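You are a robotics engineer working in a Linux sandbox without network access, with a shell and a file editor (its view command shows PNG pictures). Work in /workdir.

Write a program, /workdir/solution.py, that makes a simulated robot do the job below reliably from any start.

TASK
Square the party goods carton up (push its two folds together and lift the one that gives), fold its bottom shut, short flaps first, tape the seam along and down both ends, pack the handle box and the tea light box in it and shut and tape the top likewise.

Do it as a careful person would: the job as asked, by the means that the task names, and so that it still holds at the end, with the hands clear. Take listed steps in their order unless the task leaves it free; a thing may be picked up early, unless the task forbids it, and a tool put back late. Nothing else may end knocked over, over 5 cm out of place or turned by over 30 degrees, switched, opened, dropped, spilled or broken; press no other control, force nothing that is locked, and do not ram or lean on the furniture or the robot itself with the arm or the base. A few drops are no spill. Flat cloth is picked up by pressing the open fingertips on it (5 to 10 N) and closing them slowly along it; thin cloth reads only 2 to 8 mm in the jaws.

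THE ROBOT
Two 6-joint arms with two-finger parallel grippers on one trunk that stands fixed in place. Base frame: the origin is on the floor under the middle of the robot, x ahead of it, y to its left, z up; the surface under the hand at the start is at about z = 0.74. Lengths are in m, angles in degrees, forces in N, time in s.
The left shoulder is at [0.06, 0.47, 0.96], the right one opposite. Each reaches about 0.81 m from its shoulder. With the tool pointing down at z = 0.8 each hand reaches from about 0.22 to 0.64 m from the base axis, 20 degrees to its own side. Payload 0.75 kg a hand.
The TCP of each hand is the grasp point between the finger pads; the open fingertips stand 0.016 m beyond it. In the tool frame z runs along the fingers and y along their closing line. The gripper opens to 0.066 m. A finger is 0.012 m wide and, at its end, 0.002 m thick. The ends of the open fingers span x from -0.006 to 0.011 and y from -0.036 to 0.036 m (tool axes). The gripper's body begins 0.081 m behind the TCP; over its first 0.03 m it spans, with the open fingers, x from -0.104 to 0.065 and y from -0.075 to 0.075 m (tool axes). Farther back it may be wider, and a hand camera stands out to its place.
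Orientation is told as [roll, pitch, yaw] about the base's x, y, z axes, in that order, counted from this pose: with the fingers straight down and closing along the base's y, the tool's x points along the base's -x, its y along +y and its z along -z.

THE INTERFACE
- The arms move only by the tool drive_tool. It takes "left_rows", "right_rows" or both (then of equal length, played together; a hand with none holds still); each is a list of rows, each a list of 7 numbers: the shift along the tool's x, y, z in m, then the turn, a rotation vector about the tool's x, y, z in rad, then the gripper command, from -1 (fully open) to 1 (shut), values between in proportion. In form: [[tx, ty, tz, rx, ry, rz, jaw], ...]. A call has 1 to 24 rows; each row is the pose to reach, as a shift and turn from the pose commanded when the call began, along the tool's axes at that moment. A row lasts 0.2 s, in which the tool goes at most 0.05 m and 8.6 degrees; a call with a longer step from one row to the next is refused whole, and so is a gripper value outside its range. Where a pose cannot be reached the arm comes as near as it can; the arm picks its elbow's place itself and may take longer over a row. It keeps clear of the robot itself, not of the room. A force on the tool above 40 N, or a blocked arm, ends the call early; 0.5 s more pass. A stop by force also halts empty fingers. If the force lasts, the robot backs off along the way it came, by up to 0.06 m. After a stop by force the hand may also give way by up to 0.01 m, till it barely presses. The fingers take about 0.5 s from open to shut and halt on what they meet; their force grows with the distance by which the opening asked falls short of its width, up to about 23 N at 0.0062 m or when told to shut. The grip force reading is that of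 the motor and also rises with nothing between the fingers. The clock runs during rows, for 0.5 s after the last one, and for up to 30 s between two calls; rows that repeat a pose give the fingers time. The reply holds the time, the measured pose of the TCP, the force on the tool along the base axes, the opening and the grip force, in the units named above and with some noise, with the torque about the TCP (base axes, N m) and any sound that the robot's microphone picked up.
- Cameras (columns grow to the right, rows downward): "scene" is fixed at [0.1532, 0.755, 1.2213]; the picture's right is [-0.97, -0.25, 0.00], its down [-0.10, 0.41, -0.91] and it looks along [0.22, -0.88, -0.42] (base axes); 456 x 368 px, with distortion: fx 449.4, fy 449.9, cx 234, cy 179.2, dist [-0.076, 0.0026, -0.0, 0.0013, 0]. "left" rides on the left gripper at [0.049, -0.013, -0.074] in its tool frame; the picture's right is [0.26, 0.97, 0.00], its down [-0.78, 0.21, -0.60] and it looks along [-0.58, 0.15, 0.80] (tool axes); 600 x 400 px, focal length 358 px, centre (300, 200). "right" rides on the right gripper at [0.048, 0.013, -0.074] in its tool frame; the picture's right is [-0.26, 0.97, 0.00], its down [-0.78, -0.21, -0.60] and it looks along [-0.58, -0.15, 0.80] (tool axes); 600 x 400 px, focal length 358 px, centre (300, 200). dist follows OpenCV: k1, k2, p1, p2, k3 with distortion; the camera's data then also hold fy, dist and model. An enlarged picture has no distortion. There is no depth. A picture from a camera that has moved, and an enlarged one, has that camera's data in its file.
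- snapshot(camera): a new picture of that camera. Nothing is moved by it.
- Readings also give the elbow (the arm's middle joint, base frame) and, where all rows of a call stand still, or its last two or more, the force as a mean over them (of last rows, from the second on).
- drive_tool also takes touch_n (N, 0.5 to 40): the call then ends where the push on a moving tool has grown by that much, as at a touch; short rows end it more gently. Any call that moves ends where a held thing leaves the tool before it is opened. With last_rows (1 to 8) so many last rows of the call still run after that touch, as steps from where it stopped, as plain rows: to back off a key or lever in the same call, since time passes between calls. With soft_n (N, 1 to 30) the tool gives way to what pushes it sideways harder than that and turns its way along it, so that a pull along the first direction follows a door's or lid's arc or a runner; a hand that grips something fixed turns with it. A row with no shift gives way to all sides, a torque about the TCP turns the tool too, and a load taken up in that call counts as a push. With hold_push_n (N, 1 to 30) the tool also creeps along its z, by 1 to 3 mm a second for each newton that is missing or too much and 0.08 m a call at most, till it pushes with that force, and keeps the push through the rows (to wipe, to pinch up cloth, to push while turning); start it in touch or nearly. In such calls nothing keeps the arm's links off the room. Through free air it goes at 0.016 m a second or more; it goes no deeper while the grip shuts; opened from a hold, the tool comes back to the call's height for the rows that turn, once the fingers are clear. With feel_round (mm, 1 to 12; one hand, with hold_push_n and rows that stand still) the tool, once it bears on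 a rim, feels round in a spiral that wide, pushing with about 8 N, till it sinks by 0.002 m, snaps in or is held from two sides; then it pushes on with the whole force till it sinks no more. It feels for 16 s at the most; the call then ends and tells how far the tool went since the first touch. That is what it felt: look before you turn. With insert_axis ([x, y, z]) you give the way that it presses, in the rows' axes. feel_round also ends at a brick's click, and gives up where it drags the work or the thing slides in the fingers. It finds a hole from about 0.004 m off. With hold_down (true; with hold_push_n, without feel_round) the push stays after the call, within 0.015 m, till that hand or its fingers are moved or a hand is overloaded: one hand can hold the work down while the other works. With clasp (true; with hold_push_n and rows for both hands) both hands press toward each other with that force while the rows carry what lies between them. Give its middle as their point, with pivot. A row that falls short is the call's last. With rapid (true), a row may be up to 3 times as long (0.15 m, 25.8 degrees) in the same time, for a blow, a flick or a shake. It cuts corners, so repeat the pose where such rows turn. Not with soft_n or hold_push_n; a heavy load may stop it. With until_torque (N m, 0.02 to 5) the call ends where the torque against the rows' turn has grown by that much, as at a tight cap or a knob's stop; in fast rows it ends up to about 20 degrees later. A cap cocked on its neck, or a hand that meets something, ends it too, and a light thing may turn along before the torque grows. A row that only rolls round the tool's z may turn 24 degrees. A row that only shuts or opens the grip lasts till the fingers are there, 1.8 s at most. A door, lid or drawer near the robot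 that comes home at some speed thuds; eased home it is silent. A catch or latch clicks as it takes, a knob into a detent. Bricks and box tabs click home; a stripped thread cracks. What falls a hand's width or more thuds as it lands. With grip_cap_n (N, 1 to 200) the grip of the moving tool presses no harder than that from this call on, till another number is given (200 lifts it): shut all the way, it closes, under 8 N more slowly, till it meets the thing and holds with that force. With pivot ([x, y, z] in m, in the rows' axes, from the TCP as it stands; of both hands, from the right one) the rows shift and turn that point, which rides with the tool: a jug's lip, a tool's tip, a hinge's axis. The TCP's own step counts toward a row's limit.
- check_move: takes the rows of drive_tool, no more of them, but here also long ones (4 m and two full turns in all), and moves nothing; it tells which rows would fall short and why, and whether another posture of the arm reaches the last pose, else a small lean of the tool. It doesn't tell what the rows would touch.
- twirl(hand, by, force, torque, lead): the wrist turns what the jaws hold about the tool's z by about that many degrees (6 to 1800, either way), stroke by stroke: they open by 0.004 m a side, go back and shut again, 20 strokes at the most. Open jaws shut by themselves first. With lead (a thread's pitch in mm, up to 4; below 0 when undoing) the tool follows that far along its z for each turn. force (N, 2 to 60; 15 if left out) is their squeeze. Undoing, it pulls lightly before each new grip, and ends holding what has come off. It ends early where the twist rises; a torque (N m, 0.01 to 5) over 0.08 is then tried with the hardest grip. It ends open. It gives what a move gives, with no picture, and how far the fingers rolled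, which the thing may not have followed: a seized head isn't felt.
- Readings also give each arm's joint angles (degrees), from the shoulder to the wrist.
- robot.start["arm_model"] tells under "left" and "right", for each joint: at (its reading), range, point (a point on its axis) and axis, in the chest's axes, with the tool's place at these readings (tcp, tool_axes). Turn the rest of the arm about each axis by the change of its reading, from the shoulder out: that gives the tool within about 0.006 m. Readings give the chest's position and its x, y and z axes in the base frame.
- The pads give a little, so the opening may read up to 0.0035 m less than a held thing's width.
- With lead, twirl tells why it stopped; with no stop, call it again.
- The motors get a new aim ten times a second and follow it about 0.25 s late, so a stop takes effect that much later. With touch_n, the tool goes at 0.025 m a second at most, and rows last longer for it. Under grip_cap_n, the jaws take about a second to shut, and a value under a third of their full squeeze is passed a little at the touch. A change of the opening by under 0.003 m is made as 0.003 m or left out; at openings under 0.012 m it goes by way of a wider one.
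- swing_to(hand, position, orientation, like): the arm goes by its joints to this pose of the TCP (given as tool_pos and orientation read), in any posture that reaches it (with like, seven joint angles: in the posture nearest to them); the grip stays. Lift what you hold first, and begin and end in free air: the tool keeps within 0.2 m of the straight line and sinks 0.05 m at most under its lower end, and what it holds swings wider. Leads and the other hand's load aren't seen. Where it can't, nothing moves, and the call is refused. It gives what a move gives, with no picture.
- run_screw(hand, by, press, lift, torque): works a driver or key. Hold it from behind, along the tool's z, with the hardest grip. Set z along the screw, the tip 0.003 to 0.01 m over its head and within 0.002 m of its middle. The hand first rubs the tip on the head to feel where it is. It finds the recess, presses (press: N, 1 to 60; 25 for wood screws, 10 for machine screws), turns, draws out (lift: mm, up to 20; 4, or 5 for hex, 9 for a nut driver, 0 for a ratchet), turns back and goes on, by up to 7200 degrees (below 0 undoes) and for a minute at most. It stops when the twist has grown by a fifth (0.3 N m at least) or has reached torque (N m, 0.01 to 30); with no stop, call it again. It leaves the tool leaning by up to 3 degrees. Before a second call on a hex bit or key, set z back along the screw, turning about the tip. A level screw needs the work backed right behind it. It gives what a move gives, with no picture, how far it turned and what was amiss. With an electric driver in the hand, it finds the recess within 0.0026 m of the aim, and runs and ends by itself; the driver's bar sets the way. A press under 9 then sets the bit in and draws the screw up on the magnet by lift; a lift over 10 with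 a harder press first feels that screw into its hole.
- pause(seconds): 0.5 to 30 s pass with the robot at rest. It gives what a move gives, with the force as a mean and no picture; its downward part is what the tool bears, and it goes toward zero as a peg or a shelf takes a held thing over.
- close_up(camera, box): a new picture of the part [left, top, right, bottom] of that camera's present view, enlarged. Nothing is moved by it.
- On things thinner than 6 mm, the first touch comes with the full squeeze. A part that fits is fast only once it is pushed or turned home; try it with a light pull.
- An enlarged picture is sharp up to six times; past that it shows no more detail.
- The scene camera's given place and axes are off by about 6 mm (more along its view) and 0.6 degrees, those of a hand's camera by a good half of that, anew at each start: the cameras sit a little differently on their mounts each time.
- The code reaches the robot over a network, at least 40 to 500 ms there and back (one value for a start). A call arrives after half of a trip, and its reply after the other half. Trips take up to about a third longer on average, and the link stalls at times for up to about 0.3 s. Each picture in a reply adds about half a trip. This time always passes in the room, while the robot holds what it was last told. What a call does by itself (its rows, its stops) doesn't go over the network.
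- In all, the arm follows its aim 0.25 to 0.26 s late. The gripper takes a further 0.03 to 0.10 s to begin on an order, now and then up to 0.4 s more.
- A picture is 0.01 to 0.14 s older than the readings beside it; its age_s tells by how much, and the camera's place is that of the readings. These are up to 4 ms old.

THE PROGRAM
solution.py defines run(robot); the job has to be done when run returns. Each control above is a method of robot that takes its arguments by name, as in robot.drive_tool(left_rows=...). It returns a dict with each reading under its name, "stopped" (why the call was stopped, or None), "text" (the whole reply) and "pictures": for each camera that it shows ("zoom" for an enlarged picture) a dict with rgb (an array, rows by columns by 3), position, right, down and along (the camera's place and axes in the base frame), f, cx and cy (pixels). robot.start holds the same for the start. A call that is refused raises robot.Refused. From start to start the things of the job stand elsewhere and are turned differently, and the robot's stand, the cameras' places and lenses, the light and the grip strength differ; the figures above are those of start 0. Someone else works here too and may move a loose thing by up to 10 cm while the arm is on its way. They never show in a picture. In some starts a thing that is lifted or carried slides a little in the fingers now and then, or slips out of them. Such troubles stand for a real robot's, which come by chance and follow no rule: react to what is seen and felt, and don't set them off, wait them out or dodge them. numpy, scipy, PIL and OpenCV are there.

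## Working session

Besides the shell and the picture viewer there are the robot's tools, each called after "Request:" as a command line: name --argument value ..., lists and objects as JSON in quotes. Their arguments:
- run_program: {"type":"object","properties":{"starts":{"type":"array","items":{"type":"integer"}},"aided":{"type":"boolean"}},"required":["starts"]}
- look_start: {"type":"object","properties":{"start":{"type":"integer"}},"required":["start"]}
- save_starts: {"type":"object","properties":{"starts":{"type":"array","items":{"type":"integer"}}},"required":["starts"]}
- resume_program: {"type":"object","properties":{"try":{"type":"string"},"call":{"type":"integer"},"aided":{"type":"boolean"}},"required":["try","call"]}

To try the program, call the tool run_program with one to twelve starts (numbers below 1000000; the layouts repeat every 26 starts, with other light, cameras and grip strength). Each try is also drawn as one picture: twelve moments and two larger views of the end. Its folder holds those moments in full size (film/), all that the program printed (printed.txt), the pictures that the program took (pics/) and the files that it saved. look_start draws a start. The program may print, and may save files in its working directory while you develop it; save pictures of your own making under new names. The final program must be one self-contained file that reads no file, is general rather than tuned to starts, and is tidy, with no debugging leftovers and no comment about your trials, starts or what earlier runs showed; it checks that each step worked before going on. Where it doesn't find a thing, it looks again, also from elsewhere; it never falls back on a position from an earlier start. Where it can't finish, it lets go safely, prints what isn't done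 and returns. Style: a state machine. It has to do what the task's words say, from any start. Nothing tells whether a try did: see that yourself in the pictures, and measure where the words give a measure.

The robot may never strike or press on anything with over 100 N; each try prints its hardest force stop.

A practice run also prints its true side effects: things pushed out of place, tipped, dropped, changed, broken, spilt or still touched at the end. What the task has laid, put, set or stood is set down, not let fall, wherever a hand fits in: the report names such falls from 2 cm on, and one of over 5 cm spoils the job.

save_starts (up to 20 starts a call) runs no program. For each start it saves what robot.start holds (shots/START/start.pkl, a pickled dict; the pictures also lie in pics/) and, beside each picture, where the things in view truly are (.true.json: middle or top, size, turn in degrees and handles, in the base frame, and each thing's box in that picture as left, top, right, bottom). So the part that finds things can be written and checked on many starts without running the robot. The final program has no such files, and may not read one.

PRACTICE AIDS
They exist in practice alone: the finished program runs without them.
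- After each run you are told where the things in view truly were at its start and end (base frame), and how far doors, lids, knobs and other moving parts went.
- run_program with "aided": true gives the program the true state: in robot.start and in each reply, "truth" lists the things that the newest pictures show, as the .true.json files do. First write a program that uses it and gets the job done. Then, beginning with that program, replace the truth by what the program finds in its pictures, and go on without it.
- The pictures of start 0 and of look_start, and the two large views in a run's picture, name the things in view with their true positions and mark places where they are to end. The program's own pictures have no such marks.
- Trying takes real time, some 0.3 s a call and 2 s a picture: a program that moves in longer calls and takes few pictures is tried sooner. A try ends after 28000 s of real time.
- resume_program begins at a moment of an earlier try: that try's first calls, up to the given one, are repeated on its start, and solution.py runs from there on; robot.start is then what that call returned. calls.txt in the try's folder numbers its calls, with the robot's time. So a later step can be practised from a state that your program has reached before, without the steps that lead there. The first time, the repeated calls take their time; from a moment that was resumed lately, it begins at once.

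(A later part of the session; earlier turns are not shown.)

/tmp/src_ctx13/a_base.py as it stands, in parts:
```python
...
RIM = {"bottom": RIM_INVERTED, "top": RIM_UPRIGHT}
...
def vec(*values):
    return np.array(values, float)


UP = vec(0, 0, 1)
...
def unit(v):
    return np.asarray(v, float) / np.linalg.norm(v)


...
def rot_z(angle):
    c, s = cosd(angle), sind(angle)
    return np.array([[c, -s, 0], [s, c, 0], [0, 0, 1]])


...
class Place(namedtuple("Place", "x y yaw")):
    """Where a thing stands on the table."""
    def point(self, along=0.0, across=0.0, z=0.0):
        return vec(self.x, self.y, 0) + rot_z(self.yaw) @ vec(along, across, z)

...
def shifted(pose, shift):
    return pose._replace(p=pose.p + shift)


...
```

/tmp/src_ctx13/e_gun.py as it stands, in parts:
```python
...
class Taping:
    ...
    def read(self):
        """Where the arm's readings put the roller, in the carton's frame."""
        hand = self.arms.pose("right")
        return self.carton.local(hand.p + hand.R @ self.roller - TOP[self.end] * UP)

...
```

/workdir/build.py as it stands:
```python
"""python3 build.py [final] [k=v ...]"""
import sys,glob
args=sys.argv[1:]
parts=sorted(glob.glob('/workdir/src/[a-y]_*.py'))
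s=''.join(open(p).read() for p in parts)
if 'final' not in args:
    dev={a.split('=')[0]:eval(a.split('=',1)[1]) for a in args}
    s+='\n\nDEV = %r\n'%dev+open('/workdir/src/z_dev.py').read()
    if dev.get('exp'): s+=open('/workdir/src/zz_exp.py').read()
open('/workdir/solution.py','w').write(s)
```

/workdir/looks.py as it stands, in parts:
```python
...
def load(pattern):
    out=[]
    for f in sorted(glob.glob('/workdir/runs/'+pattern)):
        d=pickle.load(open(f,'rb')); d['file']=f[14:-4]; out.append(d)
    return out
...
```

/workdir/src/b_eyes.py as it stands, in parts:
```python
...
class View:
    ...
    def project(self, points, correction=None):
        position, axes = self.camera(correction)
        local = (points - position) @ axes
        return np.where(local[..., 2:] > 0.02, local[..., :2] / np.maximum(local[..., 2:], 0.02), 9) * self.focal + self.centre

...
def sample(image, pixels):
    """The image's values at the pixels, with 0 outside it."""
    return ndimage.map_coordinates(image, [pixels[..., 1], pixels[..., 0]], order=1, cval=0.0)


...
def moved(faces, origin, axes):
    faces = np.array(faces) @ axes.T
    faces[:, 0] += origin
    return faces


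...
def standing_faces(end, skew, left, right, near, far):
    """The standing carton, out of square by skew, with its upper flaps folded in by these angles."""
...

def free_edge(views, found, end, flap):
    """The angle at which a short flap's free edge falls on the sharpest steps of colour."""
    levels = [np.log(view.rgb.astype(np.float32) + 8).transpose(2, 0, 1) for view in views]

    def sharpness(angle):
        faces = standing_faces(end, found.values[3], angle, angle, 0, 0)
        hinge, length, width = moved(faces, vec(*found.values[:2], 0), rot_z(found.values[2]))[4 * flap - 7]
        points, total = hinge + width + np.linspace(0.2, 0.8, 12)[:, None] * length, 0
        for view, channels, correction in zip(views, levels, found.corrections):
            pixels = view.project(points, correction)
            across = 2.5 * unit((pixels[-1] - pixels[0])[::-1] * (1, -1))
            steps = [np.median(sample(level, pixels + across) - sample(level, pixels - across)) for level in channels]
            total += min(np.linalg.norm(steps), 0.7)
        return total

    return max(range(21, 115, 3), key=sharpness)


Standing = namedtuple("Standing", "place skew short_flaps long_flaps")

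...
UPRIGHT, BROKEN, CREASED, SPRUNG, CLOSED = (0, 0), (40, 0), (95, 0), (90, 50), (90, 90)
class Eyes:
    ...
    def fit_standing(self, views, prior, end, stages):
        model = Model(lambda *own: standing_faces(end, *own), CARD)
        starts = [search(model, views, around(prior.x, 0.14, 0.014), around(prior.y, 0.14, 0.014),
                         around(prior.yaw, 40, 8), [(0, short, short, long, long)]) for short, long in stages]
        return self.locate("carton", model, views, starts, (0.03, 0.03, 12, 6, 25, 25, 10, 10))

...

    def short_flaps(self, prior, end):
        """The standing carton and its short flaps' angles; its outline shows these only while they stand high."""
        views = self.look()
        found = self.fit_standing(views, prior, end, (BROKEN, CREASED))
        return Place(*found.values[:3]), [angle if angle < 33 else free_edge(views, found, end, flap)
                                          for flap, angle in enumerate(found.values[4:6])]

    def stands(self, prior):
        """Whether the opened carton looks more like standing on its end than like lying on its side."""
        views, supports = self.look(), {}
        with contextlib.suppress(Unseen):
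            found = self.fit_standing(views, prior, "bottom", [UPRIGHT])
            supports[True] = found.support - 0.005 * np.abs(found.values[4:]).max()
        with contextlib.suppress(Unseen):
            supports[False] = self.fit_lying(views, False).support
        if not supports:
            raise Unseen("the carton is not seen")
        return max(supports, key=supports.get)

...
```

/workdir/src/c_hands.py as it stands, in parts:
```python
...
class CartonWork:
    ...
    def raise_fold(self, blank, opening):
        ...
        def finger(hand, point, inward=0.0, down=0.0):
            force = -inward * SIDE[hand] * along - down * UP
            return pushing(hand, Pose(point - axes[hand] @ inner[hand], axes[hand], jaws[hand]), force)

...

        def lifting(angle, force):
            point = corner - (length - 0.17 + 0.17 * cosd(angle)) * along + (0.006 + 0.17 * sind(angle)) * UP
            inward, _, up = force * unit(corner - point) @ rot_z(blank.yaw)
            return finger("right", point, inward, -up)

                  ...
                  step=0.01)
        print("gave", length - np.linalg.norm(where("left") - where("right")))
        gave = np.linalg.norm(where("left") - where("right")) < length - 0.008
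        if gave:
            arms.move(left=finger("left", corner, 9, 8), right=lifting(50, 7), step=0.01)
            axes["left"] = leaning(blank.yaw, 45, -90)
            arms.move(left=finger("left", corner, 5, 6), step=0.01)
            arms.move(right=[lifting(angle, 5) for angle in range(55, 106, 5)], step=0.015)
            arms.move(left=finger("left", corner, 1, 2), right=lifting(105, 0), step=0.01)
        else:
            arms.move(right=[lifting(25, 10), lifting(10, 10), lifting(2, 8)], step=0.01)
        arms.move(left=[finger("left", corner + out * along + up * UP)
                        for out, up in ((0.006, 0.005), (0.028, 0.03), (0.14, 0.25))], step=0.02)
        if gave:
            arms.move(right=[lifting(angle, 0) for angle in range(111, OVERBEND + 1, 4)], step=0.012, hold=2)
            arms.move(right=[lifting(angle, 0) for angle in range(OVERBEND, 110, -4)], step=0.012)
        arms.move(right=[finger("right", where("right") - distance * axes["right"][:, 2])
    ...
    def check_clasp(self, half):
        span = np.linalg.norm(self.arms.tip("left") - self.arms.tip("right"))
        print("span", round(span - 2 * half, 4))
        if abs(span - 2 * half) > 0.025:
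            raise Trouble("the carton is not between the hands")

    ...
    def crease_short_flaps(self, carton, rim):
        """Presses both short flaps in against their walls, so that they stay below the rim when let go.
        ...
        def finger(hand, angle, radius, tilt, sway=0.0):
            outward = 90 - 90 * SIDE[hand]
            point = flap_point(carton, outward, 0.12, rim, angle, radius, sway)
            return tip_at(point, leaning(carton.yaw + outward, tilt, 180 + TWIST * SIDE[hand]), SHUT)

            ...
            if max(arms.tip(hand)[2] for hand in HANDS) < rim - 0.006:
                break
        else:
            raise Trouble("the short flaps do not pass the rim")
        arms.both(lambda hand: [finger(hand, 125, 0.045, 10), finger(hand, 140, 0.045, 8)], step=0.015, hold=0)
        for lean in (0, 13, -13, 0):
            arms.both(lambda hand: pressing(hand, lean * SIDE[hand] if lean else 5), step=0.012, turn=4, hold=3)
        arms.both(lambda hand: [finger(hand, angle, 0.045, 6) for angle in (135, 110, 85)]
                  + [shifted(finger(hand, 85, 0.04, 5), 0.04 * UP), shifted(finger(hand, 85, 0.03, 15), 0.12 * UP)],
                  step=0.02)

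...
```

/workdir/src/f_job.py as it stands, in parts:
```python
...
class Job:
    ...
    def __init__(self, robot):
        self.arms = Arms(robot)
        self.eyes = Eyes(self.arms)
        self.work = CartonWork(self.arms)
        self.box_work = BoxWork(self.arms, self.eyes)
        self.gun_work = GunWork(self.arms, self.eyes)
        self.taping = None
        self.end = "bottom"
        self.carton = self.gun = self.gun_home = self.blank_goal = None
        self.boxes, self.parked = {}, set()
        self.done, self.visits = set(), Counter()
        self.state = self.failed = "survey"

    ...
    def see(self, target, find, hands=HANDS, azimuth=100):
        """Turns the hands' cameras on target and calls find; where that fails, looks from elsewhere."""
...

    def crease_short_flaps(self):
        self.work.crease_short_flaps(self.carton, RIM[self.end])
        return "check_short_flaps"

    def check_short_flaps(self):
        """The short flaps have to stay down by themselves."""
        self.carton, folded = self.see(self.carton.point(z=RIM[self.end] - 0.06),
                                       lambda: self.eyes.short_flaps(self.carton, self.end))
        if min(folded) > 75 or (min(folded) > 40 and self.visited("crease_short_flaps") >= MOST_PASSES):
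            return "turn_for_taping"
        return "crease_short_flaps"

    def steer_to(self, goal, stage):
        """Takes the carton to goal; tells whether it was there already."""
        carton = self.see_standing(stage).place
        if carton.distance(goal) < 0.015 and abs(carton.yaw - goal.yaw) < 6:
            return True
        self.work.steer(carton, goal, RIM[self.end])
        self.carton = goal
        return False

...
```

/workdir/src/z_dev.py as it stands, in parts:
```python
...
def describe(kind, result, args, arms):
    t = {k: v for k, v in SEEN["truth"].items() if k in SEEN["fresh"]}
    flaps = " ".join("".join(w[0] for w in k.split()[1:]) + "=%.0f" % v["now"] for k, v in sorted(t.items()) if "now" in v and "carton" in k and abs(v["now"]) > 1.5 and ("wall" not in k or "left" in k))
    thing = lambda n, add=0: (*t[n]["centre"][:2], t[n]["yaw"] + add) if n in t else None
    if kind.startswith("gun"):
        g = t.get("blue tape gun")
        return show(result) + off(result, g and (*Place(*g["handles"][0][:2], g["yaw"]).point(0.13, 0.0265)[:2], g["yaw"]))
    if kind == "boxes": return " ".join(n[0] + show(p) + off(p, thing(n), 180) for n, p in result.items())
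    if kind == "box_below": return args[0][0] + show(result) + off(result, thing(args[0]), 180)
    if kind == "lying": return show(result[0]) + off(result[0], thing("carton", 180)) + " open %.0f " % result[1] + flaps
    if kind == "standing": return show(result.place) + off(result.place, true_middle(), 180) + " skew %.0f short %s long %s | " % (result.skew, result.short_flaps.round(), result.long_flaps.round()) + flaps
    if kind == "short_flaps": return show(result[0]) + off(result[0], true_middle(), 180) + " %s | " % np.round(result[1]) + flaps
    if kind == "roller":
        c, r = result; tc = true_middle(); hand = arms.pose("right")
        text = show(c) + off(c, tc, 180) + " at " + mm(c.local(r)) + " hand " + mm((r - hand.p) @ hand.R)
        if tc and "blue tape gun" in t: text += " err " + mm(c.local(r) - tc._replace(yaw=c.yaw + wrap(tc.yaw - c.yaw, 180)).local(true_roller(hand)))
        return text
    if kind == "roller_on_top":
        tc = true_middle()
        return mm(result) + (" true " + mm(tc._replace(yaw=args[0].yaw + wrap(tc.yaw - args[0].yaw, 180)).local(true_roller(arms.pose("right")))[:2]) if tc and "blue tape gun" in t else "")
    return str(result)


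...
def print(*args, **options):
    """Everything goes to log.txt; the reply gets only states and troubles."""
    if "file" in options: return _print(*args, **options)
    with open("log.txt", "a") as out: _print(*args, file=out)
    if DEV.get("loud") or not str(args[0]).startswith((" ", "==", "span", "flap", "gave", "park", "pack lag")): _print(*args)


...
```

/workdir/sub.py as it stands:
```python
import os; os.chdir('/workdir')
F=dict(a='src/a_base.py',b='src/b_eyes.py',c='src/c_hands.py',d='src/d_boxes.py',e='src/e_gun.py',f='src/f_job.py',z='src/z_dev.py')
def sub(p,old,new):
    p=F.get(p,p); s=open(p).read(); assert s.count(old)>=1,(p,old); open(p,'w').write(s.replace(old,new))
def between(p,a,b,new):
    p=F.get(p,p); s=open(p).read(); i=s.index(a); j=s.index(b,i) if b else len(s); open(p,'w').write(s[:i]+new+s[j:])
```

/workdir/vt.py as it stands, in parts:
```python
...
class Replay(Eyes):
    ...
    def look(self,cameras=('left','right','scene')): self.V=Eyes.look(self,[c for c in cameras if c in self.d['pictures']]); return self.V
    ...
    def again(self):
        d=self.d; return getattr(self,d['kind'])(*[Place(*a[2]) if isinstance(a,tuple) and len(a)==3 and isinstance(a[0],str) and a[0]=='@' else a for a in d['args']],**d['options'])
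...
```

```bash
cd /workdir; cat runs/112_start13/log.txt; grep -n "roll" runs/112_start13/trace.txt; cat runs/112_start22/log.txt | cut -c1-220
```

```text
== [0] bottom survey t=0
   [3] gun (486 -483 8.5)err(-2 2 -1.5) sup 0.81
== [3] bottom make_room t=3
   [7] boxes h(367 170 -77.3)err(1 -8 -0.3) t(590 270 -89.4)err(4 -5 0.6) sup 0.98 0.91
park handle box Place(x=np.float64(0.3667980458457487), y=np.float64(0.169710859409768), yaw=np.float64(-77.31883014975146)) Grasp(flip=0, pitch=10, roll=0, skew=0, offset=0) Place(x=0.365, y=np.float64(0.3251606808731902), yaw=0)
   [11] box_below h(363 176 -72.6)err(-3 -2 4.4) sup 0.93
   [14] box_below UNSEEN sup 0.00
make_room: the handle box is not seen
== [14] bottom recover t=20
   left [0.3633 0.1762 0.8081] [41.7, 23.2, 0.0, 110.6, 8.4, 37.2, -37.4] [1.8, -0.2, 3.4] 0.0661
   right [ 0.3415 -0.1615  1.0888] [43.4, 3.1, 0.0, 82.0, 8.9, 82.8, -36.6] [-2.4, -2.6, -1.8] 0.0661
== [19] bottom make_room t=29
   [23] boxes h(331 255 -78.4)err(6 -9 -0.4) t(590 270 -89.4)err(4 -5 0.6) sup 0.97 0.91
park handle box Place(x=np.float64(0.33145377808681703), y=np.float64(0.25479400522252), yaw=np.float64(-78.3541926463039)) Grasp(flip=0, pitch=10, roll=0, skew=0, offset=0) Place(x=0.365, y=np.float64(0.3251606808731902), yaw=0)
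   [27] box_below h(324 258 -73.1)err(-1 -6 4.9) sup 0.93
   [30] box_below h(327 264 -72.2)err(2 -0 5.8) sup 0.96
== [43] bottom make_room t=63
   [47] boxes h(367 308 -6.3)err(5 -7 -0.3) t(590 270 -89.5)err(4 -5 0.5) sup 0.96 0.91
park tea light box Place(x=np.float64(0.5896239432230379), y=np.float64(0.27003970206694927), yaw=np.float64(-89.45315406726496)) Grasp(flip=0, pitch=10, roll=0, skew=0, offset=0) Place(x=0.55, y=np.float64(0.3251606808731902), yaw=0)
   [51] box_below t(584 271 -86.6)err(-2 -4 3.4) sup 0.95
   [54] box_below t(587 274 -85.9)err(1 -1 4.1) sup 0.96
== [64] bottom make_room t=97
   [68] boxes h(368 308 -6.5)err(6 -7 -0.5) t(552 311 -4.1)err(2 -7 -0.1) sup 0.96 0.90
== [68] bottom place_blank t=100
   [72] lying (428 -23 89.7) open 2 lw=2 sup 0.96
== [78] bottom place_blank t=119
   [82] lying (385 9 89.5)err(-8 -1 -0.5) open 2 lw=2 sup 0.97
== [82] bottom square_up t=122
span 0.01
gave 0.018865568202818428
== [103] bottom stand_up t=166
   [107] lying (394 -18 87.3)err(-6 -5 -0.7) open 66 lw=65 sup 0.90
span 0.0276
   !! ('the carton is not between the hands',) [('stand_up', 1777), ('roll', 1025), ('check_clasp', 1042)]
stand_up: the carton is not between the hands
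== [111] bottom recover t=181
   left [0.3873 0.0986 0.8576] [27.5, 44.8, 0.0, 112.0, 115.2, 80.5, -114.8] [-1.1, 27.9, 11.2] 0.0633
   right [ 0.3714 -0.2078  0.8569] [12.3, 41.1, 0.0, 128.0, 107.8, 88.0, -124.9] [-8.9, -31.0, 10.1] 0.0
END bottom recover ['fold the bottom shut', 'tape the bottom', 'pack the handle box', 'pack the tea light box', 'fold the top shut', 'tape the top', 'put the tape gun back']
79:[108] roll:1021 l (371 152 1048) d(-2 -0 5) F(0 0 2) w66 r (352 -254 1049) d(-1 1 5) F(1 -1 2) w0   
80:[109] roll:1022 l (370 122 850) d(-1 0 2) F(-4 1 4) w66 r (355 -223 851) d(0 2 3) F(-3 -1 4) w0   
81:[110] roll:1023 l (380 73 852) d(12 11 4) F(-5 11 6) w66 r (359 -208 853) d(4 -3 5) F(-4 -6 4) w0   
82:[111] roll:1024 l (385 83 856) d(41 31 5) F(-1 28 11) w63 r (371 -192 855) d(29 -34 6) F(-9 -31 10) w0   
== [0] bottom survey t=0
   [3] gun (460 -657 19.4) sup 0.65
== [3] bottom make_room t=3
   [7] boxes h(291 15 -3.7)err(13 -8 2.3) t(389 -58 -93.7)err(-15 2 -0.7) sup 0.54 0.85
park handle box Place(x=np.float64(0.2908642959309962), y=np.float64(0.015251704650336727), yaw=np.float64(-3.69822045776834)) Grasp(flip=0, pitch=10, roll=0, skew=0, offset=0) Place(x=0.365, y=0.215, yaw=0)
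   [12] box_below h(277 22 -8.9)err(-1 -1 -2.9) sup 0.96
   [18] box_below h(276 27 -8.9)err(-2 4 -2.9) sup 0.96
   [21] box_below h(279 21 -9.0)err(1 -2 -3.0) sup 0.91
== [34] bottom make_room t=57
   [38] boxes h(358 222 3.2)err(-7 2 0.2) t(389 -58 -93.5)err(-15 2 -0.5) sup 0.94 0.85
park tea light box Place(x=np.float64(0.3892494279200954), y=np.float64(-0.0581699773959151), yaw=np.float64(-93.5341813800553)) Grasp(flip=0, pitch=20, roll=0, skew=0, offset=0) Place(x=0.55, y=0.215, yaw=0)
   [45] box_below t(403 -64 -94.8)err(-1 -4 -1.8) sup 0.94
   [51] box_below t(406 -63 -95.3)err(2 -3 -2.3) sup 0.97
== [64] bottom make_room t=109
   [68] boxes h(358 222 3.2)err(-7 2 0.2) t(544 213 -0.5)err(-7 -4 -2.5) sup 0.94 0.86
== [68] bottom place_blank t=113
   [72] lying (380 -301 86.9)err(-6 -3 -0.1) open 2 lw=2 sup 0.89
== [78] bottom place_blank t=136
   [82] lying (380 -96 84.2)err(-9 0 -1.8) open 2 lw=2 sup 0.94
== [82] bottom square_up t=140
span 0.0095
gave 0.01846388138218863
== [105] bottom stand_up t=191
   [109] lying UNSEEN sup 0.14
   [113] lying (396 -130 82.1)err(2 -12 -2.9) open 79 lw=78 sup 0.83
span 0.005
span -0.0042
== [123] bottom check_standing t=232
   [127] stands True sup 0.75 0.31
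== [127] bottom break_short_flaps t=238
   [131] standing (368 -53 87.2) skew -2 short [-6.  1.] long [-0. -1.] | lw=88 sup 0.77
flap 0.0024
flap 0.0026
== [149] bottom break_short_flaps t=274
   [153] standing (402 -47 91.8) skew -4 short [23. 31.] long [ 0. -0.] | lbf=27 lw=85 rbf=29 sup 0.74 0.79
== [153] bottom crease_short_flaps t=278
== [163] bottom check_short_flaps t=305
   [167] short_flaps (406 -51 91.1) [ 21. 105.] | lbf=103 lw=88 rbf=104 sup 0.83 0.78
== [167] bottom crease_short_flaps t=310
== [177] bottom check_short_flaps t=338
   [181] short_flaps (406 -54 90.5) [ 20. 105.] | lbf=105 lw=88 rbf=105 sup 0.84 0.79
== [181] bottom crease_short_flaps t=343
== [191] bottom check_short_flaps t=370
   [195] short_flaps (407 -57 90.1) [ 20. 108.] | lbf=108 lw=88 rbf=108 sup 0.83 0.78
== [195] bottom crease_short_flaps t=375
== [205] bottom check_short_flaps t=403
   [209] short_flaps (407 -60 89.8) [20. 54.] | lbf=110 lw=88 rbf=110 sup 0.84 0.79
== [209] bottom crease_short_flaps t=408
   !! ('the left hand cannot reach [0.409 0.037 1.086]',) [('crease_short_flaps', 1796), ('crease_short_flaps', 1143)]
crease_short_flaps: the left hand cannot reach [0.409 0.037 1.086]
== [218] bottom recover t=432
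   left [0.4118 0.0358 0.9132] [50.2, 43.7, 0.0, 50.8, 2.2, 82.8, 100.0] [7.6, -15.7, 7.4] 0.0
   right [ 0.4074 -0.1488  0.9254] [41.0, 23.0, 0.0, 84.3, 4.5, 68.6, 89.3] [-3.3, 5.6, 5.9] 0.0
== [222] bottom check_short_flaps t=442
   [226] short_flaps (390 -31 93.3) [31. 54.] | lbf=110 lw=88 rbf=110 sup 0.83 0.79
== [226] bottom crease_short_flaps t=444
== [236] bottom check_short_flaps t=472
   [240] short_flaps (392 -32 93.1) [ 24. 108.] | lbf=108 lw=88 rbf=108 sup 0.80 0.77
== [240] bottom crease_short_flaps t=477
== [250] bottom check_short_flaps t=506
   [254] short_flaps (393 -35 92.7) [ 24. 108.] | lbf=108 lw=88 rbf=108 sup 0.82 0.77
== [254] bottom crease_short_flaps t=510
== [264] bottom check_short_flaps t=538
   [268] short_flaps (393 -37 92.4) [23. 54.] | lbf=113 lw=88 rbf=113 sup 0.82 0.79
== [268] bottom crease_short_flaps t=544
== [278] bottom check_short_flaps t=572
   [282] short_flaps (394 -40 91.9) [ 23. 111.] | lbf=109 lw=88 rbf=109 sup 0.82 0.77
== [282] bottom crease_short_flaps t=576
== [282] bottom give_up t=576
END bottom None ['fold the bottom shut', 'tape the bottom', 'pack the handle box', 'pack the tea light box', 'fold the top shut', 'tape the top', 'put the tape gun back']
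```

```bash
cd /workdir; grep -h "short_flaps\|standing\|stands\|flap\|span" runs/112_start{7,3,0,21}/log.txt | cut -c1-200; grep -B3 -A12 "landed" runs/112_start21/log.txt | cut -c1-200
```

```text
span 0.0097
span 0.0027
span -0.0131
== [68] bottom check_standing t=124
   [72] stands True sup 0.88 0.39
== [72] bottom break_short_flaps t=130
   [76] standing (383 -39 97.6) skew -7 short [2. 2.] long [ 2. -1.] | lw=83 sup 0.90
flap 0.0026
flap 0.0029
== [94] bottom break_short_flaps t=160
   [98] standing (393 -35 92.7) skew -7 short [30. 24.] long [ 2. -2.] | lbf=26 lw=83 rbf=23 sup 0.87 0.88
== [98] bottom crease_short_flaps t=163
== [108] bottom check_short_flaps t=188
   [112] short_flaps (393 -31 90.9) [102 102] | lbf=102 lw=88 rbf=103 sup 0.87 0.87
span 0.0101
span 0.0042
span 0.0137
span 0.0079
== [159] bottom check_standing t=284
   [163] stands True sup 0.85 0.36
== [163] bottom break_short_flaps t=290
   [167] standing (366 -43 92.6) skew -5 short [2. 5.] long [0. 1.] | lw=85 sup 0.86
flap 0.0024
flap 0.0024
== [184] bottom break_short_flaps t=320
   [188] standing (398 -43 89.5) skew -4 short [39. 31.] long [-0.  0.] | lbf=29 lw=86 rbf=29 sup 0.83 0.84
== [188] bottom crease_short_flaps t=324
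== [198] bottom check_short_flaps t=349
   [202] short_flaps (401 -45 88.6) [105 108] | lbf=107 lw=88 rbf=107 sup 0.85 0.82
span 0.007
span 0.0061
span 0.0025
== [111] bottom check_standing t=205
   [115] stands True sup 0.85 0.45
== [115] bottom break_short_flaps t=211
   [119] standing (365 -42 91.7) skew -2 short [-0.  6.] long [0. 0.] | lw=87 sup 0.85
flap 0.0026
flap 0.0027
== [135] bottom break_short_flaps t=241
   [139] standing (402 -42 89.6) skew -4 short [39. 32.] long [-4. -1.] | lbf=32 lw=86 rbf=32 sup 0.76 0.77
== [139] bottom crease_short_flaps t=245
== [149] bottom check_short_flaps t=271
   [153] short_flaps (406 -41 89.0) [105 105] | lbf=105 lw=88 rbf=105 sup 0.78 0.76
span 0.0057
span 0.0214
span 0.0052
== [140] bottom check_standing t=219
   [144] stands True sup 0.77 0.30
== [144] bottom break_short_flaps t=225
   [148] standing (379 -57 92.3) skew -13 short [4. 4.] long [6. 1.] | lw=74 sup 0.76
flap 0.0026
flap 0.0027
== [163] bottom break_short_flaps t=252
   [167] standing (399 -45 103.9) skew -17 short [13. 18.] long [-2. -2.] | bbf=-3 fbf=-2 lbf=14 lw=71 rbf=14 sup 0.82 0.82
flap 0.0026
flap 0.0027
== [183] bottom break_short_flaps t=280
   [187] standing (399 -51 93.3) skew -5 short [40. 32.] long [ 1. -1.] | lbf=26 lw=83 rbf=29 sup 0.80 0.80
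== [187] bottom crease_short_flaps t=283
== [197] bottom check_short_flaps t=308
   [201] short_flaps (403 -49 91.5) [102 105] | lbf=105 lw=88 rbf=105 sup 0.81 0.82
   [39] box_below t(649 105 23.9)err(-5 3 0.9) sup 0.95
   [43] box_below t(658 105 25.4)err(4 3 2.4) sup 0.94
   [46] box_below t(652 106 23.8)err(-2 4 0.8) sup 0.97
   !! ('a finger has landed on the tea light box',) [('make_room', 1723), ('park', 1741), ('pick', 1273)]
make_room: a finger has landed on the tea light box
== [52] bottom recover t=69
   left [0.6163 0.0904 0.7794] [40.5, 58.9, 0.0, 58.9, -44.7, 31.3, 94.3] [-8.5, 7.5, 4.2] 0.066
   right [ 0.3415 -0.1609  1.0877] [43.5, 3.0, 0.0, 82.5, 9.0, 82.2, -36.6] [-0.2, -0.8, 0.1] 0.066
== [57] bottom make_room t=80
   [61] boxes h(373 216 -3.4)err(3 -8 -1.4) t(666 89 23.3)err(12 -13 0.3) sup 0.84 0.80
park tea light box Place(x=np.float64(0.6661174886574752), y=np.float64(0.08896533295263888), yaw=np.float64(23.25283755771054)) Grasp(flip=0, pitch=40, roll=-20, skew=-10, offset=-0.04) Place(x=0.55,
   [64] box_below t(651 109 23.2)err(-3 7 0.2) sup 0.95
   [70] box_below t(659 106 25.1)err(5 4 2.1) sup 0.93
   [72] box_below t(653 107 23.8)err(-1 5 0.8) sup 0.97
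== [85] bottom make_room t=118
   [89] boxes h(373 215 -3.1)err(3 -9 -1.1) t(569 207 0.5)err(14 -10 0.5) sup 0.77 0.87
== [89] bottom place_blank t=123
```

```bash
cd /workdir; cat > /tmp/t2.py <<'EOF'
exec(open('/workdir/vt.py').read())
A=np.arange(0,118,3)
def curve(views, found, end, flap):
    levels = [np.log(view.rgb.astype(np.float32) + 8).transpose(2, 0, 1) for view in views]
    def sharpness(angle):
        faces = standing_faces(end, found.values[3], angle, angle, 0, 0)
        hinge, length, width = moved(faces, vec(*found.values[:2], 0), rot_z(found.values[2]))[4 * flap - 7]
        points, total = hinge + width + np.linspace(0.2, 0.8, 12)[:, None] * length, []
        for view, channels, correction in zip(views, levels, found.corrections):
            pixels = view.project(points, correction)
            across = 2.5 * unit((pixels[-1] - pixels[0])[::-1] * (1, -1))
            steps = [np.median(sample(level, pixels + across) - sample(level, pixels - across)) for level in channels]
            total.append(min(np.linalg.norm(steps), 0.7))
        return total
    return np.array([sharpness(a) for a in A])
L=load('112_*/look_*_short_flaps.pkl')+load('112_*/look_*_standing.pkl')
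for d in L:
    r=Replay(d); end=d['args'][1]
    res=r.again(); m,V,s,f=r.last[-1]
    t=[d['truth'].get('carton %s %s flap'%(k,end),{}).get('now') for k in ('left','right')]
    if t[0] is None or t[0]<10: continue
    out=[]
    for w in (0,1):
        c=curve(V,f,end,w); s=c.sum(1); hi=A>80; lo=(A>15)&(A<70)
        out.append('| %d %.2f %s  %d %.2f %s'%(A[hi][s[hi].argmax()],s[hi].max(),c[hi][s[hi].argmax()].round(1),A[lo][s[lo].argmax()],s[lo].max(),c[lo][s[lo].argmax()].round(1)))
    print(d['file'][:22],np.round(t),f.values[4:6].round(),*out)
EOF
python3 /tmp/t2.py; cat looks.py | head -30; sed -n '/square_up/,/stand_up/p' runs/112_start3/log.txt | cut -c1-150
```

```text
112_start0/look_153_sh [105. 105.] [40. 66.] | 105 2.10 [0.7 0.7 0.7]  51 1.46 [0.2 0.7 0.6] | 105 2.10 [0.7 0.7 0.7]  54 0.68 [0.6 0.1 0. ]
112_start21/look_201_s [105. 105.] [105.  83.] | 102 2.10 [0.7 0.7 0.7]  51 1.05 [0.3 0.7 0. ] | 105 2.10 [0.7 0.7 0.7]  69 0.81 [0.  0.1 0.7]
112_start22/look_167_s [103. 104.] [21. 54.] | 105 1.42 [0.7 0.7 0. ]  57 0.70 [0.2 0.4 0. ] | 105 1.43 [0.7 0.7 0. ]  54 1.12 [0.6 0.  0.5]
112_start22/look_181_s [105. 105.] [20. 54.] | 105 1.42 [0.7 0.7 0. ]  57 0.57 [0.1 0.5 0. ] | 105 1.42 [0.7 0.7 0. ]  54 1.20 [0.5 0.  0.6]
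112_start22/look_195_s [108. 108.] [20. 54.] | 111 1.16 [0.5 0.7 0. ]  57 0.67 [0.2 0.4 0. ] | 108 1.44 [0.7 0.7 0. ]  48 1.18 [0.  0.7 0.5]
112_start22/look_209_s [110. 110.] [20. 54.] | 111 1.41 [0.7 0.7 0. ]  57 0.81 [0.4 0.4 0. ] | 111 1.43 [0.7 0.7 0. ]  54 1.57 [0.5 0.6 0.4]
112_start22/look_226_s [110. 110.] [31. 53.] | 111 1.46 [0.7 0.7 0.1]  51 0.50 [0.1 0.4 0. ] | 111 1.40 [0.7 0.7 0. ]  54 1.69 [0.6 0.7 0.4]
112_start22/look_240_s [108. 108.] [24. 54.] | 108 1.46 [0.7 0.7 0.1]  57 0.57 [0.2 0.4 0. ] | 108 1.43 [0.7 0.7 0. ]  54 0.95 [0.5 0.1 0.4]
112_start22/look_254_s [108. 108.] [24. 54.] | 111 1.47 [0.7 0.7 0.1]  57 0.77 [0.3 0.4 0. ] | 108 1.42 [0.7 0.7 0. ]  54 1.12 [0.5 0.2 0.5]
112_start22/look_268_s [113. 113.] [23. 54.] | 114 1.41 [0.7 0.7 0.1]  36 0.87 [0.7 0.2 0. ] | 114 1.42 [0.7 0.7 0. ]  54 1.69 [0.5 0.7 0.5]
112_start22/look_282_s [109. 109.] [23. 54.] | 111 1.43 [0.7 0.7 0. ]  57 0.62 [0.2 0.4 0. ] | 111 1.43 [0.7 0.7 0. ]  54 1.15 [0.5 0.2 0.4]
112_start3/look_202_sh [107. 107.] [39. 54.] | 105 1.47 [0.7 0.7 0.1]  21 0.74 [0.  0.7 0. ] | 108 1.41 [0.7 0.7 0. ]  39 0.78 [0.  0.7 0. ]
112_start7/look_112_sh [102. 103.] [93. 88.] | 102 2.10 [0.7 0.7 0.7]  57 1.47 [0.5 0.3 0.7] | 102 2.10 [0.7 0.7 0.7]  24 0.87 [0.1 0.  0.7]
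112_start0/look_139_st [32. 32.] [39. 32.] | 114 1.21 [0.  0.7 0.5]  30 2.10 [0.7 0.7 0.7] | 117 0.27 [0.2 0.  0. ]  36 2.10 [0.7 0.7 0.7]
112_start21/look_167_s [14. 14.] [13. 18.] | 87 0.97 [0.7 0.  0.2]  18 1.12 [0.  0.6 0.5] | 117 0.39 [0.3 0.  0.1]  18 0.83 [0.4 0.2 0.3]
112_start21/look_187_s [26. 29.] [40. 32.] | 114 0.91 [0.  0.7 0.2]  24 2.10 [0.7 0.7 0.7] | 117 0.43 [0.2 0.  0.2]  57 1.51 [0.7 0.7 0.1]
112_start22/look_153_s [27. 29.] [23. 31.] | 117 0.27 [0.  0.2 0. ]  27 0.91 [0.7 0.2 0. ] | 117 0.31 [0.3 0.  0. ]  33 2.10 [0.7 0.7 0.7]
112_start3/look_188_st [29. 29.] [39. 31.] | 114 0.76 [0.  0.7 0. ]  30 1.49 [0.7 0.7 0.1] | 117 0.25 [0.2 0.  0. ]  33 2.10 [0.7 0.7 0.7]
112_start7/look_098_st [26. 23.] [30. 24.] | 117 0.74 [0.  0.7 0. ]  24 2.10 [0.7 0.7 0.7] | 117 0.47 [0.4 0.  0.1]  24 1.60 [0.4 0.7 0.5]
import glob,pickle,sys,numpy as np
from PIL import Image, ImageDraw
def load(pattern):
    out=[]
    for f in sorted(glob.glob('/workdir/runs/'+pattern)):
        d=pickle.load(open(f,'rb')); d['file']=f[14:-4]; out.append(d)
    return out
def sheet(ims,cols,name='a',w=500):
    ims=[(Image.fromarray(np.ascontiguousarray(i).astype(np.uint8)).convert('RGB'),t) for i,t in ims]
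    ims=[(i.resize((w,int(i.height*w/i.width)),Image.LANCZOS),t) for i,t in ims]
    h=max(i.height for i,_ in ims)
    W=Image.new('RGB',(w*cols,h*((len(ims)+cols-1)//cols)))
    for k,(i,t) in enumerate(ims):
        ImageDraw.Draw(i).text((3,3),t,fill=(255,255,0)); W.paste(i,((k%cols)*w,(k//cols)*h))
    W.save('/workdir/view/%s.png'%name)
== [75] bottom square_up t=122
span 0.0101
gave 0.020409896771408087
== [96] bottom stand_up t=166
== [124] bottom square_up t=208
span 0.0042
gave 0.04538310032648446
== [145] bottom stand_up t=254
```

```bash
cd /workdir; sed -n '/\[75\] bottom square_up/,/check_standing/p' runs/112_start3/log.txt | cut -c1-150; grep "raise_fold" runs/112_start3/trace.txt | head -22
```

```text
== [75] bottom square_up t=122
span 0.0101
gave 0.020409896771408087
== [96] bottom stand_up t=166
   [100] lying (407 102 82.8)err(6 -12 -0.2) open 42 lw=44 sup 0.68
== [100] bottom place_blank t=170
   [104] lying (402 100 82.6)err(1 -14 -0.4) open 44 lw=44 sup 0.85
== [110] bottom place_blank t=189
   [114] lying (400 -40 86.6)err(-2 -4 -0.4) open 11 lw=11 sup 0.94
== [120] bottom place_blank t=205
   [124] lying (395 -86 88.2)err(-1 -4 0.2) open 9 lw=10 sup 0.92
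== [124] bottom square_up t=208
span 0.0042
gave 0.04538310032648446
== [145] bottom stand_up t=254
   [149] lying (398 -110 85.3)err(0 -5 0.3) open 76 lw=76 sup 0.90
span 0.0137
span 0.0079
== [159] bottom check_standing t=284
[76] raise_fold:945 l (400 52 874) d(-1 -0 4) F(-5 3 1) w0 r (368 -400 878) d(1 2 4) F(1 0 2) w20   
[77] raise_fold:946 l (403 49 767) d(2 -3 7) F(2 -2 2) w0 r (370 -399 769) d(4 3 4) F(0 -0 4) w20   
[78] raise_fold:950 l (399 53 743) d(3 -4 13) F(-3 4 12) w0 r (366 -399 747) d(3 3 4) F(0 0 4) w20   
[79] raise_fold:950 r (366 -399 747) d(3 3 6) F(-3 -2 14) w19   
[80] raise_fold:952 r (366 -399 747) d(5 0 5) F(-2 -5 13) w20   
[81] raise_fold:959 l (373 31 744) d(-0 1 2) F(-4 4 2) w0   
[82] raise_fold:959 l (384 20 746) d(14 15 3) F(-9 19 9) w0   
[83] raise_fold:959 l (390 18 746) d(22 21 4) F(-10 22 12) w0   
[84] raise_fold:959 l (391 17 746) d(24 22 5) F(-10 24 14) w0   
[85] raise_fold:959 l (392 16 746) d(24 22 6) F(-10 26 13) w0   
[86] raise_fold:965 l (393 18 746) d(32 22 5) F(3 14 12) w0 r (366 -403 746) d(10 -26 3) F(-4 -21 14) w19   
[87] raise_fold:966 r (366 -401 767) d(6 -23 -5) F(3 -16 -4) w22   
[88] raise_fold:974 l (393 19 743) d(23 15 4) F(2 7 6) w0 r (361 -365 847) d(2 -11 -4) F(1 -7 -2) w24   
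[89] raise_fold:979 l (393 19 743) d(20 12 5) F(2 8 7) w0 r (363 -340 872) d(0 -7 -4) F(1 -4 -4) w24   
[90] raise_fold:981 l (395 21 742) d(14 8 3) F(1 4 2) w0   
[91] raise_fold:982 r (377 -195 908) d(4 -11 -1) F(-5 -9 2) w24   
[92] raise_fold:983 l (395 21 742) d(5 4 -1) F(3 0 -1) w0 r (378 -194 910) d(1 -6 -1) F(-6 -7 -1) w24   
[93] raise_fold:986 l (401 159 986) d(-2 1 -9) F(1 -1 -4) w0   thud 
[94] raise_fold:989 r (385 -117 869) d(2 -5 2) F(-6 -6 3) w24   
[95] raise_fold:990 r (379 -170 899) d(0 2 -6) F(6 6 -3) w24   
[96] raise_fold:991 r (372 -242 1022) d(-1 0 -8) F(1 1 -4) w24   
[125] raise_fold:945 l (399 50 877) d(1 -2 7) F(0 0 3) w0 r (385 -398 877) d(0 3 3) F(1 1 4) w17   
```

```bash
cd /workdir; for s in 3 7 0 21 22 13; do echo $s; grep "raise_fold:9[89]" runs/112_start$s/trace.txt | tail -7; grep "lying" runs/112_start$s/log.txt | tail -2|cut -c1-100; done
```

```text
3
[139] raise_fold:981 l (385 5 745) d(4 -3 6) F(2 -1 2) w0   
[140] raise_fold:982 r (383 -189 908) d(2 -9 -1) F(-5 -9 1) w20   
[141] raise_fold:983 l (400 19 742) d(11 7 -1) F(3 3 -2) w0 r (386 -190 909) d(-0 -6 -3) F(-6 -6 -1) w20   
[142] raise_fold:986 l (394 153 987) d(-2 0 -8) F(1 -1 -6) w0   
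[143] raise_fold:989 r (389 -111 871) d(1 -2 3) F(-5 -5 4) w20   
[144] raise_fold:990 r (386 -164 903) d(-0 4 -3) F(7 4 -1) w20   
[145] raise_fold:991 r (382 -236 1026) d(-2 0 -8) F(0 1 -4) w20   
   [124] lying (395 -86 88.2)err(-1 -4 0.2) open 9 lw=10 sup 0.92
   [149] lying (398 -110 85.3)err(0 -5 0.3) open 76 lw=76 sup 0.90
7
[48] raise_fold:981 l (375 77 738) d(8 1 3) F(1 2 2) w0   
[49] raise_fold:982 r (380 -134 901) d(9 -13 -1) F(-5 -10 0) w23   
[50] raise_fold:983 l (379 81 738) d(5 2 -0) F(-0 3 1) w0 r (382 -133 904) d(6 -8 -2) F(-1 -5 1) w24   
[51] raise_fold:986 l (373 219 982) d(-3 -1 -8) F(-0 -1 -6) w0   
[52] raise_fold:989 r (376 -47 869) d(-1 2 8) F(-3 -2 5) w25   
[53] raise_fold:990 r (377 -105 896) d(0 4 -4) F(6 5 1) w24   
[54] raise_fold:991 r (375 -177 1019) d(-1 1 -8) F(2 1 -3) w24   
   [32] lying (381 -21 90.0) open 2 lw=2 sup 0.97
   [58] lying (376 -47 96.3)err(-1 -4 1.3) open 65 lw=65 sup 0.86
0
[91] raise_fold:981 l (376 3 737) d(9 3 4) F(-1 6 4) w0   
[92] raise_fold:982 r (385 -212 903) d(8 -16 1) F(-3 -11 -0) w23   
[93] raise_fold:983 l (376 3 737) d(1 0 0) F(-1 3 1) w0 r (385 -212 903) d(4 -10 -1) F(-5 -7 -1) w23   
[94] raise_fold:986 l (372 143 981) d(-3 0 -8) F(1 -1 -5) w0   
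[95] raise_fold:989 r (378 -127 863) d(-1 -3 2) F(-4 -5 2) w24   
[96] raise_fold:990 r (380 -180 897) d(-0 4 -3) F(7 4 -1) w24   
[97] raise_fold:991 r (380 -251 1020) d(-2 2 -8) F(0 0 -6) w24   
   [76] lying (386 -95 90.9)err(-7 2 -0.1) open 2 lw=2 sup 0.96
   [101] lying (394 -134 92.4)err(5 -15 0.4) open 59 lw=69 sup 0.78
21
[120] raise_fold:981 l (370 20 747) d(12 5 3) F(2 4 3) w0   
[121] raise_fold:982 r (381 -192 913) d(5 -14 0) F(-6 -11 1) w23   
[122] raise_fold:983 l (373 23 747) d(8 5 -1) F(1 2 -1) w0 r (382 -191 915) d(2 -8 -1) F(-5 -6 0) w24   
[123] raise_fold:986 l (357 160 992) d(-1 2 -8) F(0 -2 -5) w0   
[124] raise_fold:989 r (380 -101 886) d(5 5 15) F(-0 1 11) w26   
[125] raise_fold:990 r (379 -162 907) d(0 4 -3) F(7 6 -2) w24   
[126] raise_fold:991 r (382 -235 1030) d(-2 -0 -8) F(1 0 -5) w24   
   [103] lying (384 -79 93.7)err(-13 -3 -0.3) open 2 lw=2 sup 0.94
   [130] lying (433 -50 74.0)err(-4 -4 1.0) open 62 lw=62 sup 0.90
22
[99] raise_fold:981 l (383 4 738) d(12 5 6) F(-4 8 14) w0   
[100] raise_fold:982 r (363 -211 898) d(4 -13 -4) F(-7 -9 0) w23   
[101] raise_fold:983 l (383 4 738) d(2 0 3) F(-2 2 6) w0 r (365 -210 900) d(2 -8 -4) F(-3 -6 2) w23   
[102] raise_fold:986 l (396 146 975) d(-1 3 -14) F(0 -1 -5) w0   
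[103] raise_fold:989 r (370 -129 859) d(-0 -3 -1) F(-5 -5 4) w24   
[104] raise_fold:990 r (367 -184 894) d(2 1 -4) F(6 5 -2) w24   
[105] raise_fold:991 r (357 -256 1017) d(-2 0 -8) F(1 2 -5) w24   
   [109] lying UNSEEN sup 0.14
   [113] lying (396 -130 82.1)err(2 -12 -2.9) open 79 lw=78 sup 0.83
13
[97] raise_fold:981 l (389 116 749) d(16 8 6) F(4 4 4) w0   
[98] raise_fold:982 r (379 -103 909) d(4 -14 -2) F(-7 -13 1) w22   
[99] raise_fold:983 l (390 116 749) d(10 4 3) F(-0 3 2) w0 r (381 -101 910) d(-0 -8 -3) F(-6 -8 -0) w23   
[100] raise_fold:986 l (381 253 991) d(-2 -0 -7) F(1 -0 -4) w0   
[101] raise_fold:989 r (382 -11 883) d(1 6 14) F(-0 2 6) w24   
[102] raise_fold:990 r (379 -74 903) d(-2 3 -5) F(6 6 -2) w23   
[103] raise_fold:991 r (377 -146 1025) d(-2 -0 -9) F(0 1 -5) w23   
   [82] lying (385 9 89.5)err(-8 -1 -0.5) open 2 lw=2 sup 0.97
   [107] lying (394 -18 87.3)err(-6 -5 -0.7) open 66 lw=65 sup 0.90
```

```bash
cd /workdir; cat > /tmp/p1.py <<'EOF'
import sys; sys.path.insert(0,'/workdir')
from sub import *
sub('c','if abs(span - 2 * half) > 0.025:','if not -0.028 < span - 2 * half < 0.045:')
sub('c','''        def lifting(angle, force):''','''        def lifting(angle, force, down=0.0):''')
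sub('c','''return finger("right", point, inward, -up)''','''return finger("right", point, inward, down - up)''')
sub('c','right=lifting(105, 0), step=0.01)','right=lifting(105, 0, 5), step=0.01)')
sub('c','''shifted(finger(hand, 85, 0.03, 15), 0.12 * UP)]''','''shifted(finger(hand, 85, 0.03, 25), 0.12 * UP)]''')
between('b','def free_edge(','Standing = namedtuple','''def sunk_edge(views, found, end, flap):
    """How sharply all the views show a short flap's free edge at or below the rim, against the carton's dark inside."""
    levels = [np.log(view.rgb.astype(np.float32) + 8).transpose(2, 0, 1) for view in views]

    def steps(angle):
        faces = standing_faces(end, found.values[3], angle, angle, 0, 0)
        hinge, length, width = moved(faces, vec(*found.values[:2], 0), rot_z(found.values[2]))[4 * flap - 7]
        for view, channels, correction in zip(views, levels, found.corrections):
            pixels = view.project(hinge + width + np.linspace(0.2, 0.8, 12)[:, None] * length, correction)
            across = 3 * unit((pixels[-1] - pixels[0])[::-1] * (1, -1))
            yield np.linalg.norm([np.median(sample(level, pixels + across) - sample(level, pixels - across))
                                  for level in channels])

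    return max(min(steps(angle)) for angle in range(81, 121, 2))


''')
between('b','    def short_flaps(self','    def stands(self','''    def short_flaps(self, prior, end):
        """The standing carton, and whether both its short flaps stay down."""
        views = self.look()
        found = self.fit_standing(views, prior, end, (BROKEN, CREASED))
        print("      sunk", [round(sunk_edge(views[:2], found, end, flap), 2) for flap in (0, 1)])
        return Place(*found.values[:3]), all(sunk_edge(views[:2], found, end, flap) > 0.3 for flap in (0, 1))

''')
sub('z','np.round(result[1]) + flaps','result[1] + flaps')
between('f','    def crease_short_flaps(self):','    def steer_to','''    def crease_short_flaps(self):
        self.work.crease_short_flaps(self.carton, RIM[self.end])
        self.creasings[self.end] += 1
        return "check_short_flaps"

    def check_short_flaps(self):
        """The short flaps have to be seen to stay down, or to have been felt twice against their walls."""
        self.carton, down = self.see(self.carton.point(z=RIM[self.end] - 0.06),
                                     lambda: self.eyes.short_flaps(self.carton, self.end))
        return "turn_for_taping" if self.creasings[self.end] >= (1 if down else 2) else "crease_short_flaps"

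''')
sub('f','self.done, self.visits = set(), Counter()','self.done, self.visits, self.creasings = set(), Counter(), Counter()')
EOF
python3 /tmp/p1.py; cat > /tmp/t2.py <<'EOF'
exec(open('/workdir/vt.py').read())
L=load('112_*/look_*_short_flaps.pkl')+load('112_*/look_*_standing.pkl')
for d in L:
    r=Replay(d); end=d['args'][1]
    import io,contextlib
    with contextlib.redirect_stdout(io.StringIO()): res=r.again()
    m,V,s,f=r.last[-1]
    t=[d['truth'].get('carton %s %s flap'%(k,end),{}).get('now') for k in ('left','right')]
    print(d['file'][:22],t,[round(sunk_edge(V[:2],f,end,w),2) for w in (0,1)])
EOF
python3 /tmp/t2.py; python3 build.py troubles=3
```

```text
112_start0/look_153_sh [104.8, 104.7] [np.float32(2.6), np.float32(2.83)]
112_start21/look_201_s [104.7, 104.8] [np.float32(2.41), np.float32(2.84)]
112_start22/look_167_s [103.1, 103.5] [np.float32(2.07), np.float32(2.69)]
112_start22/look_181_s [104.9, 105.3] [np.float32(1.95), np.float32(2.63)]
112_start22/look_195_s [108.4, 108.4] [np.float32(1.55), np.float32(1.72)]
112_start22/look_209_s [110.2, 110.3] [np.float32(1.53), np.float32(2.19)]
112_start22/look_226_s [109.6, 109.7] [np.float32(2.13), np.float32(2.7)]
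112_start22/look_240_s [107.8, 107.6] [np.float32(1.91), np.float32(1.79)]
112_start22/look_254_s [108.4, 108.5] [np.float32(2.19), np.float32(1.89)]
112_start22/look_268_s [113.0, 113.0] [np.float32(1.82), np.float32(2.37)]
112_start22/look_282_s [109.2, 109.4] [np.float32(2.08), np.float32(1.75)]
112_start3/look_202_sh [106.7, 107.2] [np.float32(2.51), np.float32(2.61)]
112_start7/look_112_sh [102.5, 102.8] [np.float32(2.5), np.float32(2.74)]
112_start0/look_119_st [0.0, 0.0] [np.float32(0.08), np.float32(0.08)]
112_start0/look_139_st [31.6, 32.0] [np.float32(0.02), np.float32(0.04)]
112_start21/look_148_s [1.4, 0.0] [np.float32(0.14), np.float32(0.11)]
112_start21/look_167_s [13.8, 14.2] [np.float32(0.07), np.float32(0.04)]
112_start21/look_187_s [26.3, 28.6] [np.float32(0.03), np.float32(0.04)]
112_start22/look_131_s [0.0, -0.0] [np.float32(0.1), np.float32(0.14)]
112_start22/look_153_s [27.4, 29.2] [np.float32(0.04), np.float32(0.04)]
112_start3/look_167_st [1.5, 0.1] [np.float32(0.1), np.float32(0.13)]
112_start3/look_188_st [29.3, 29.1] [np.float32(0.05), np.float32(0.03)]
112_start7/look_076_st [-0.0, 0.0] [np.float32(0.15), np.float32(0.15)]
112_start7/look_098_st [26.1, 22.6] [np.float32(0.05), np.float32(0.04)]
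```

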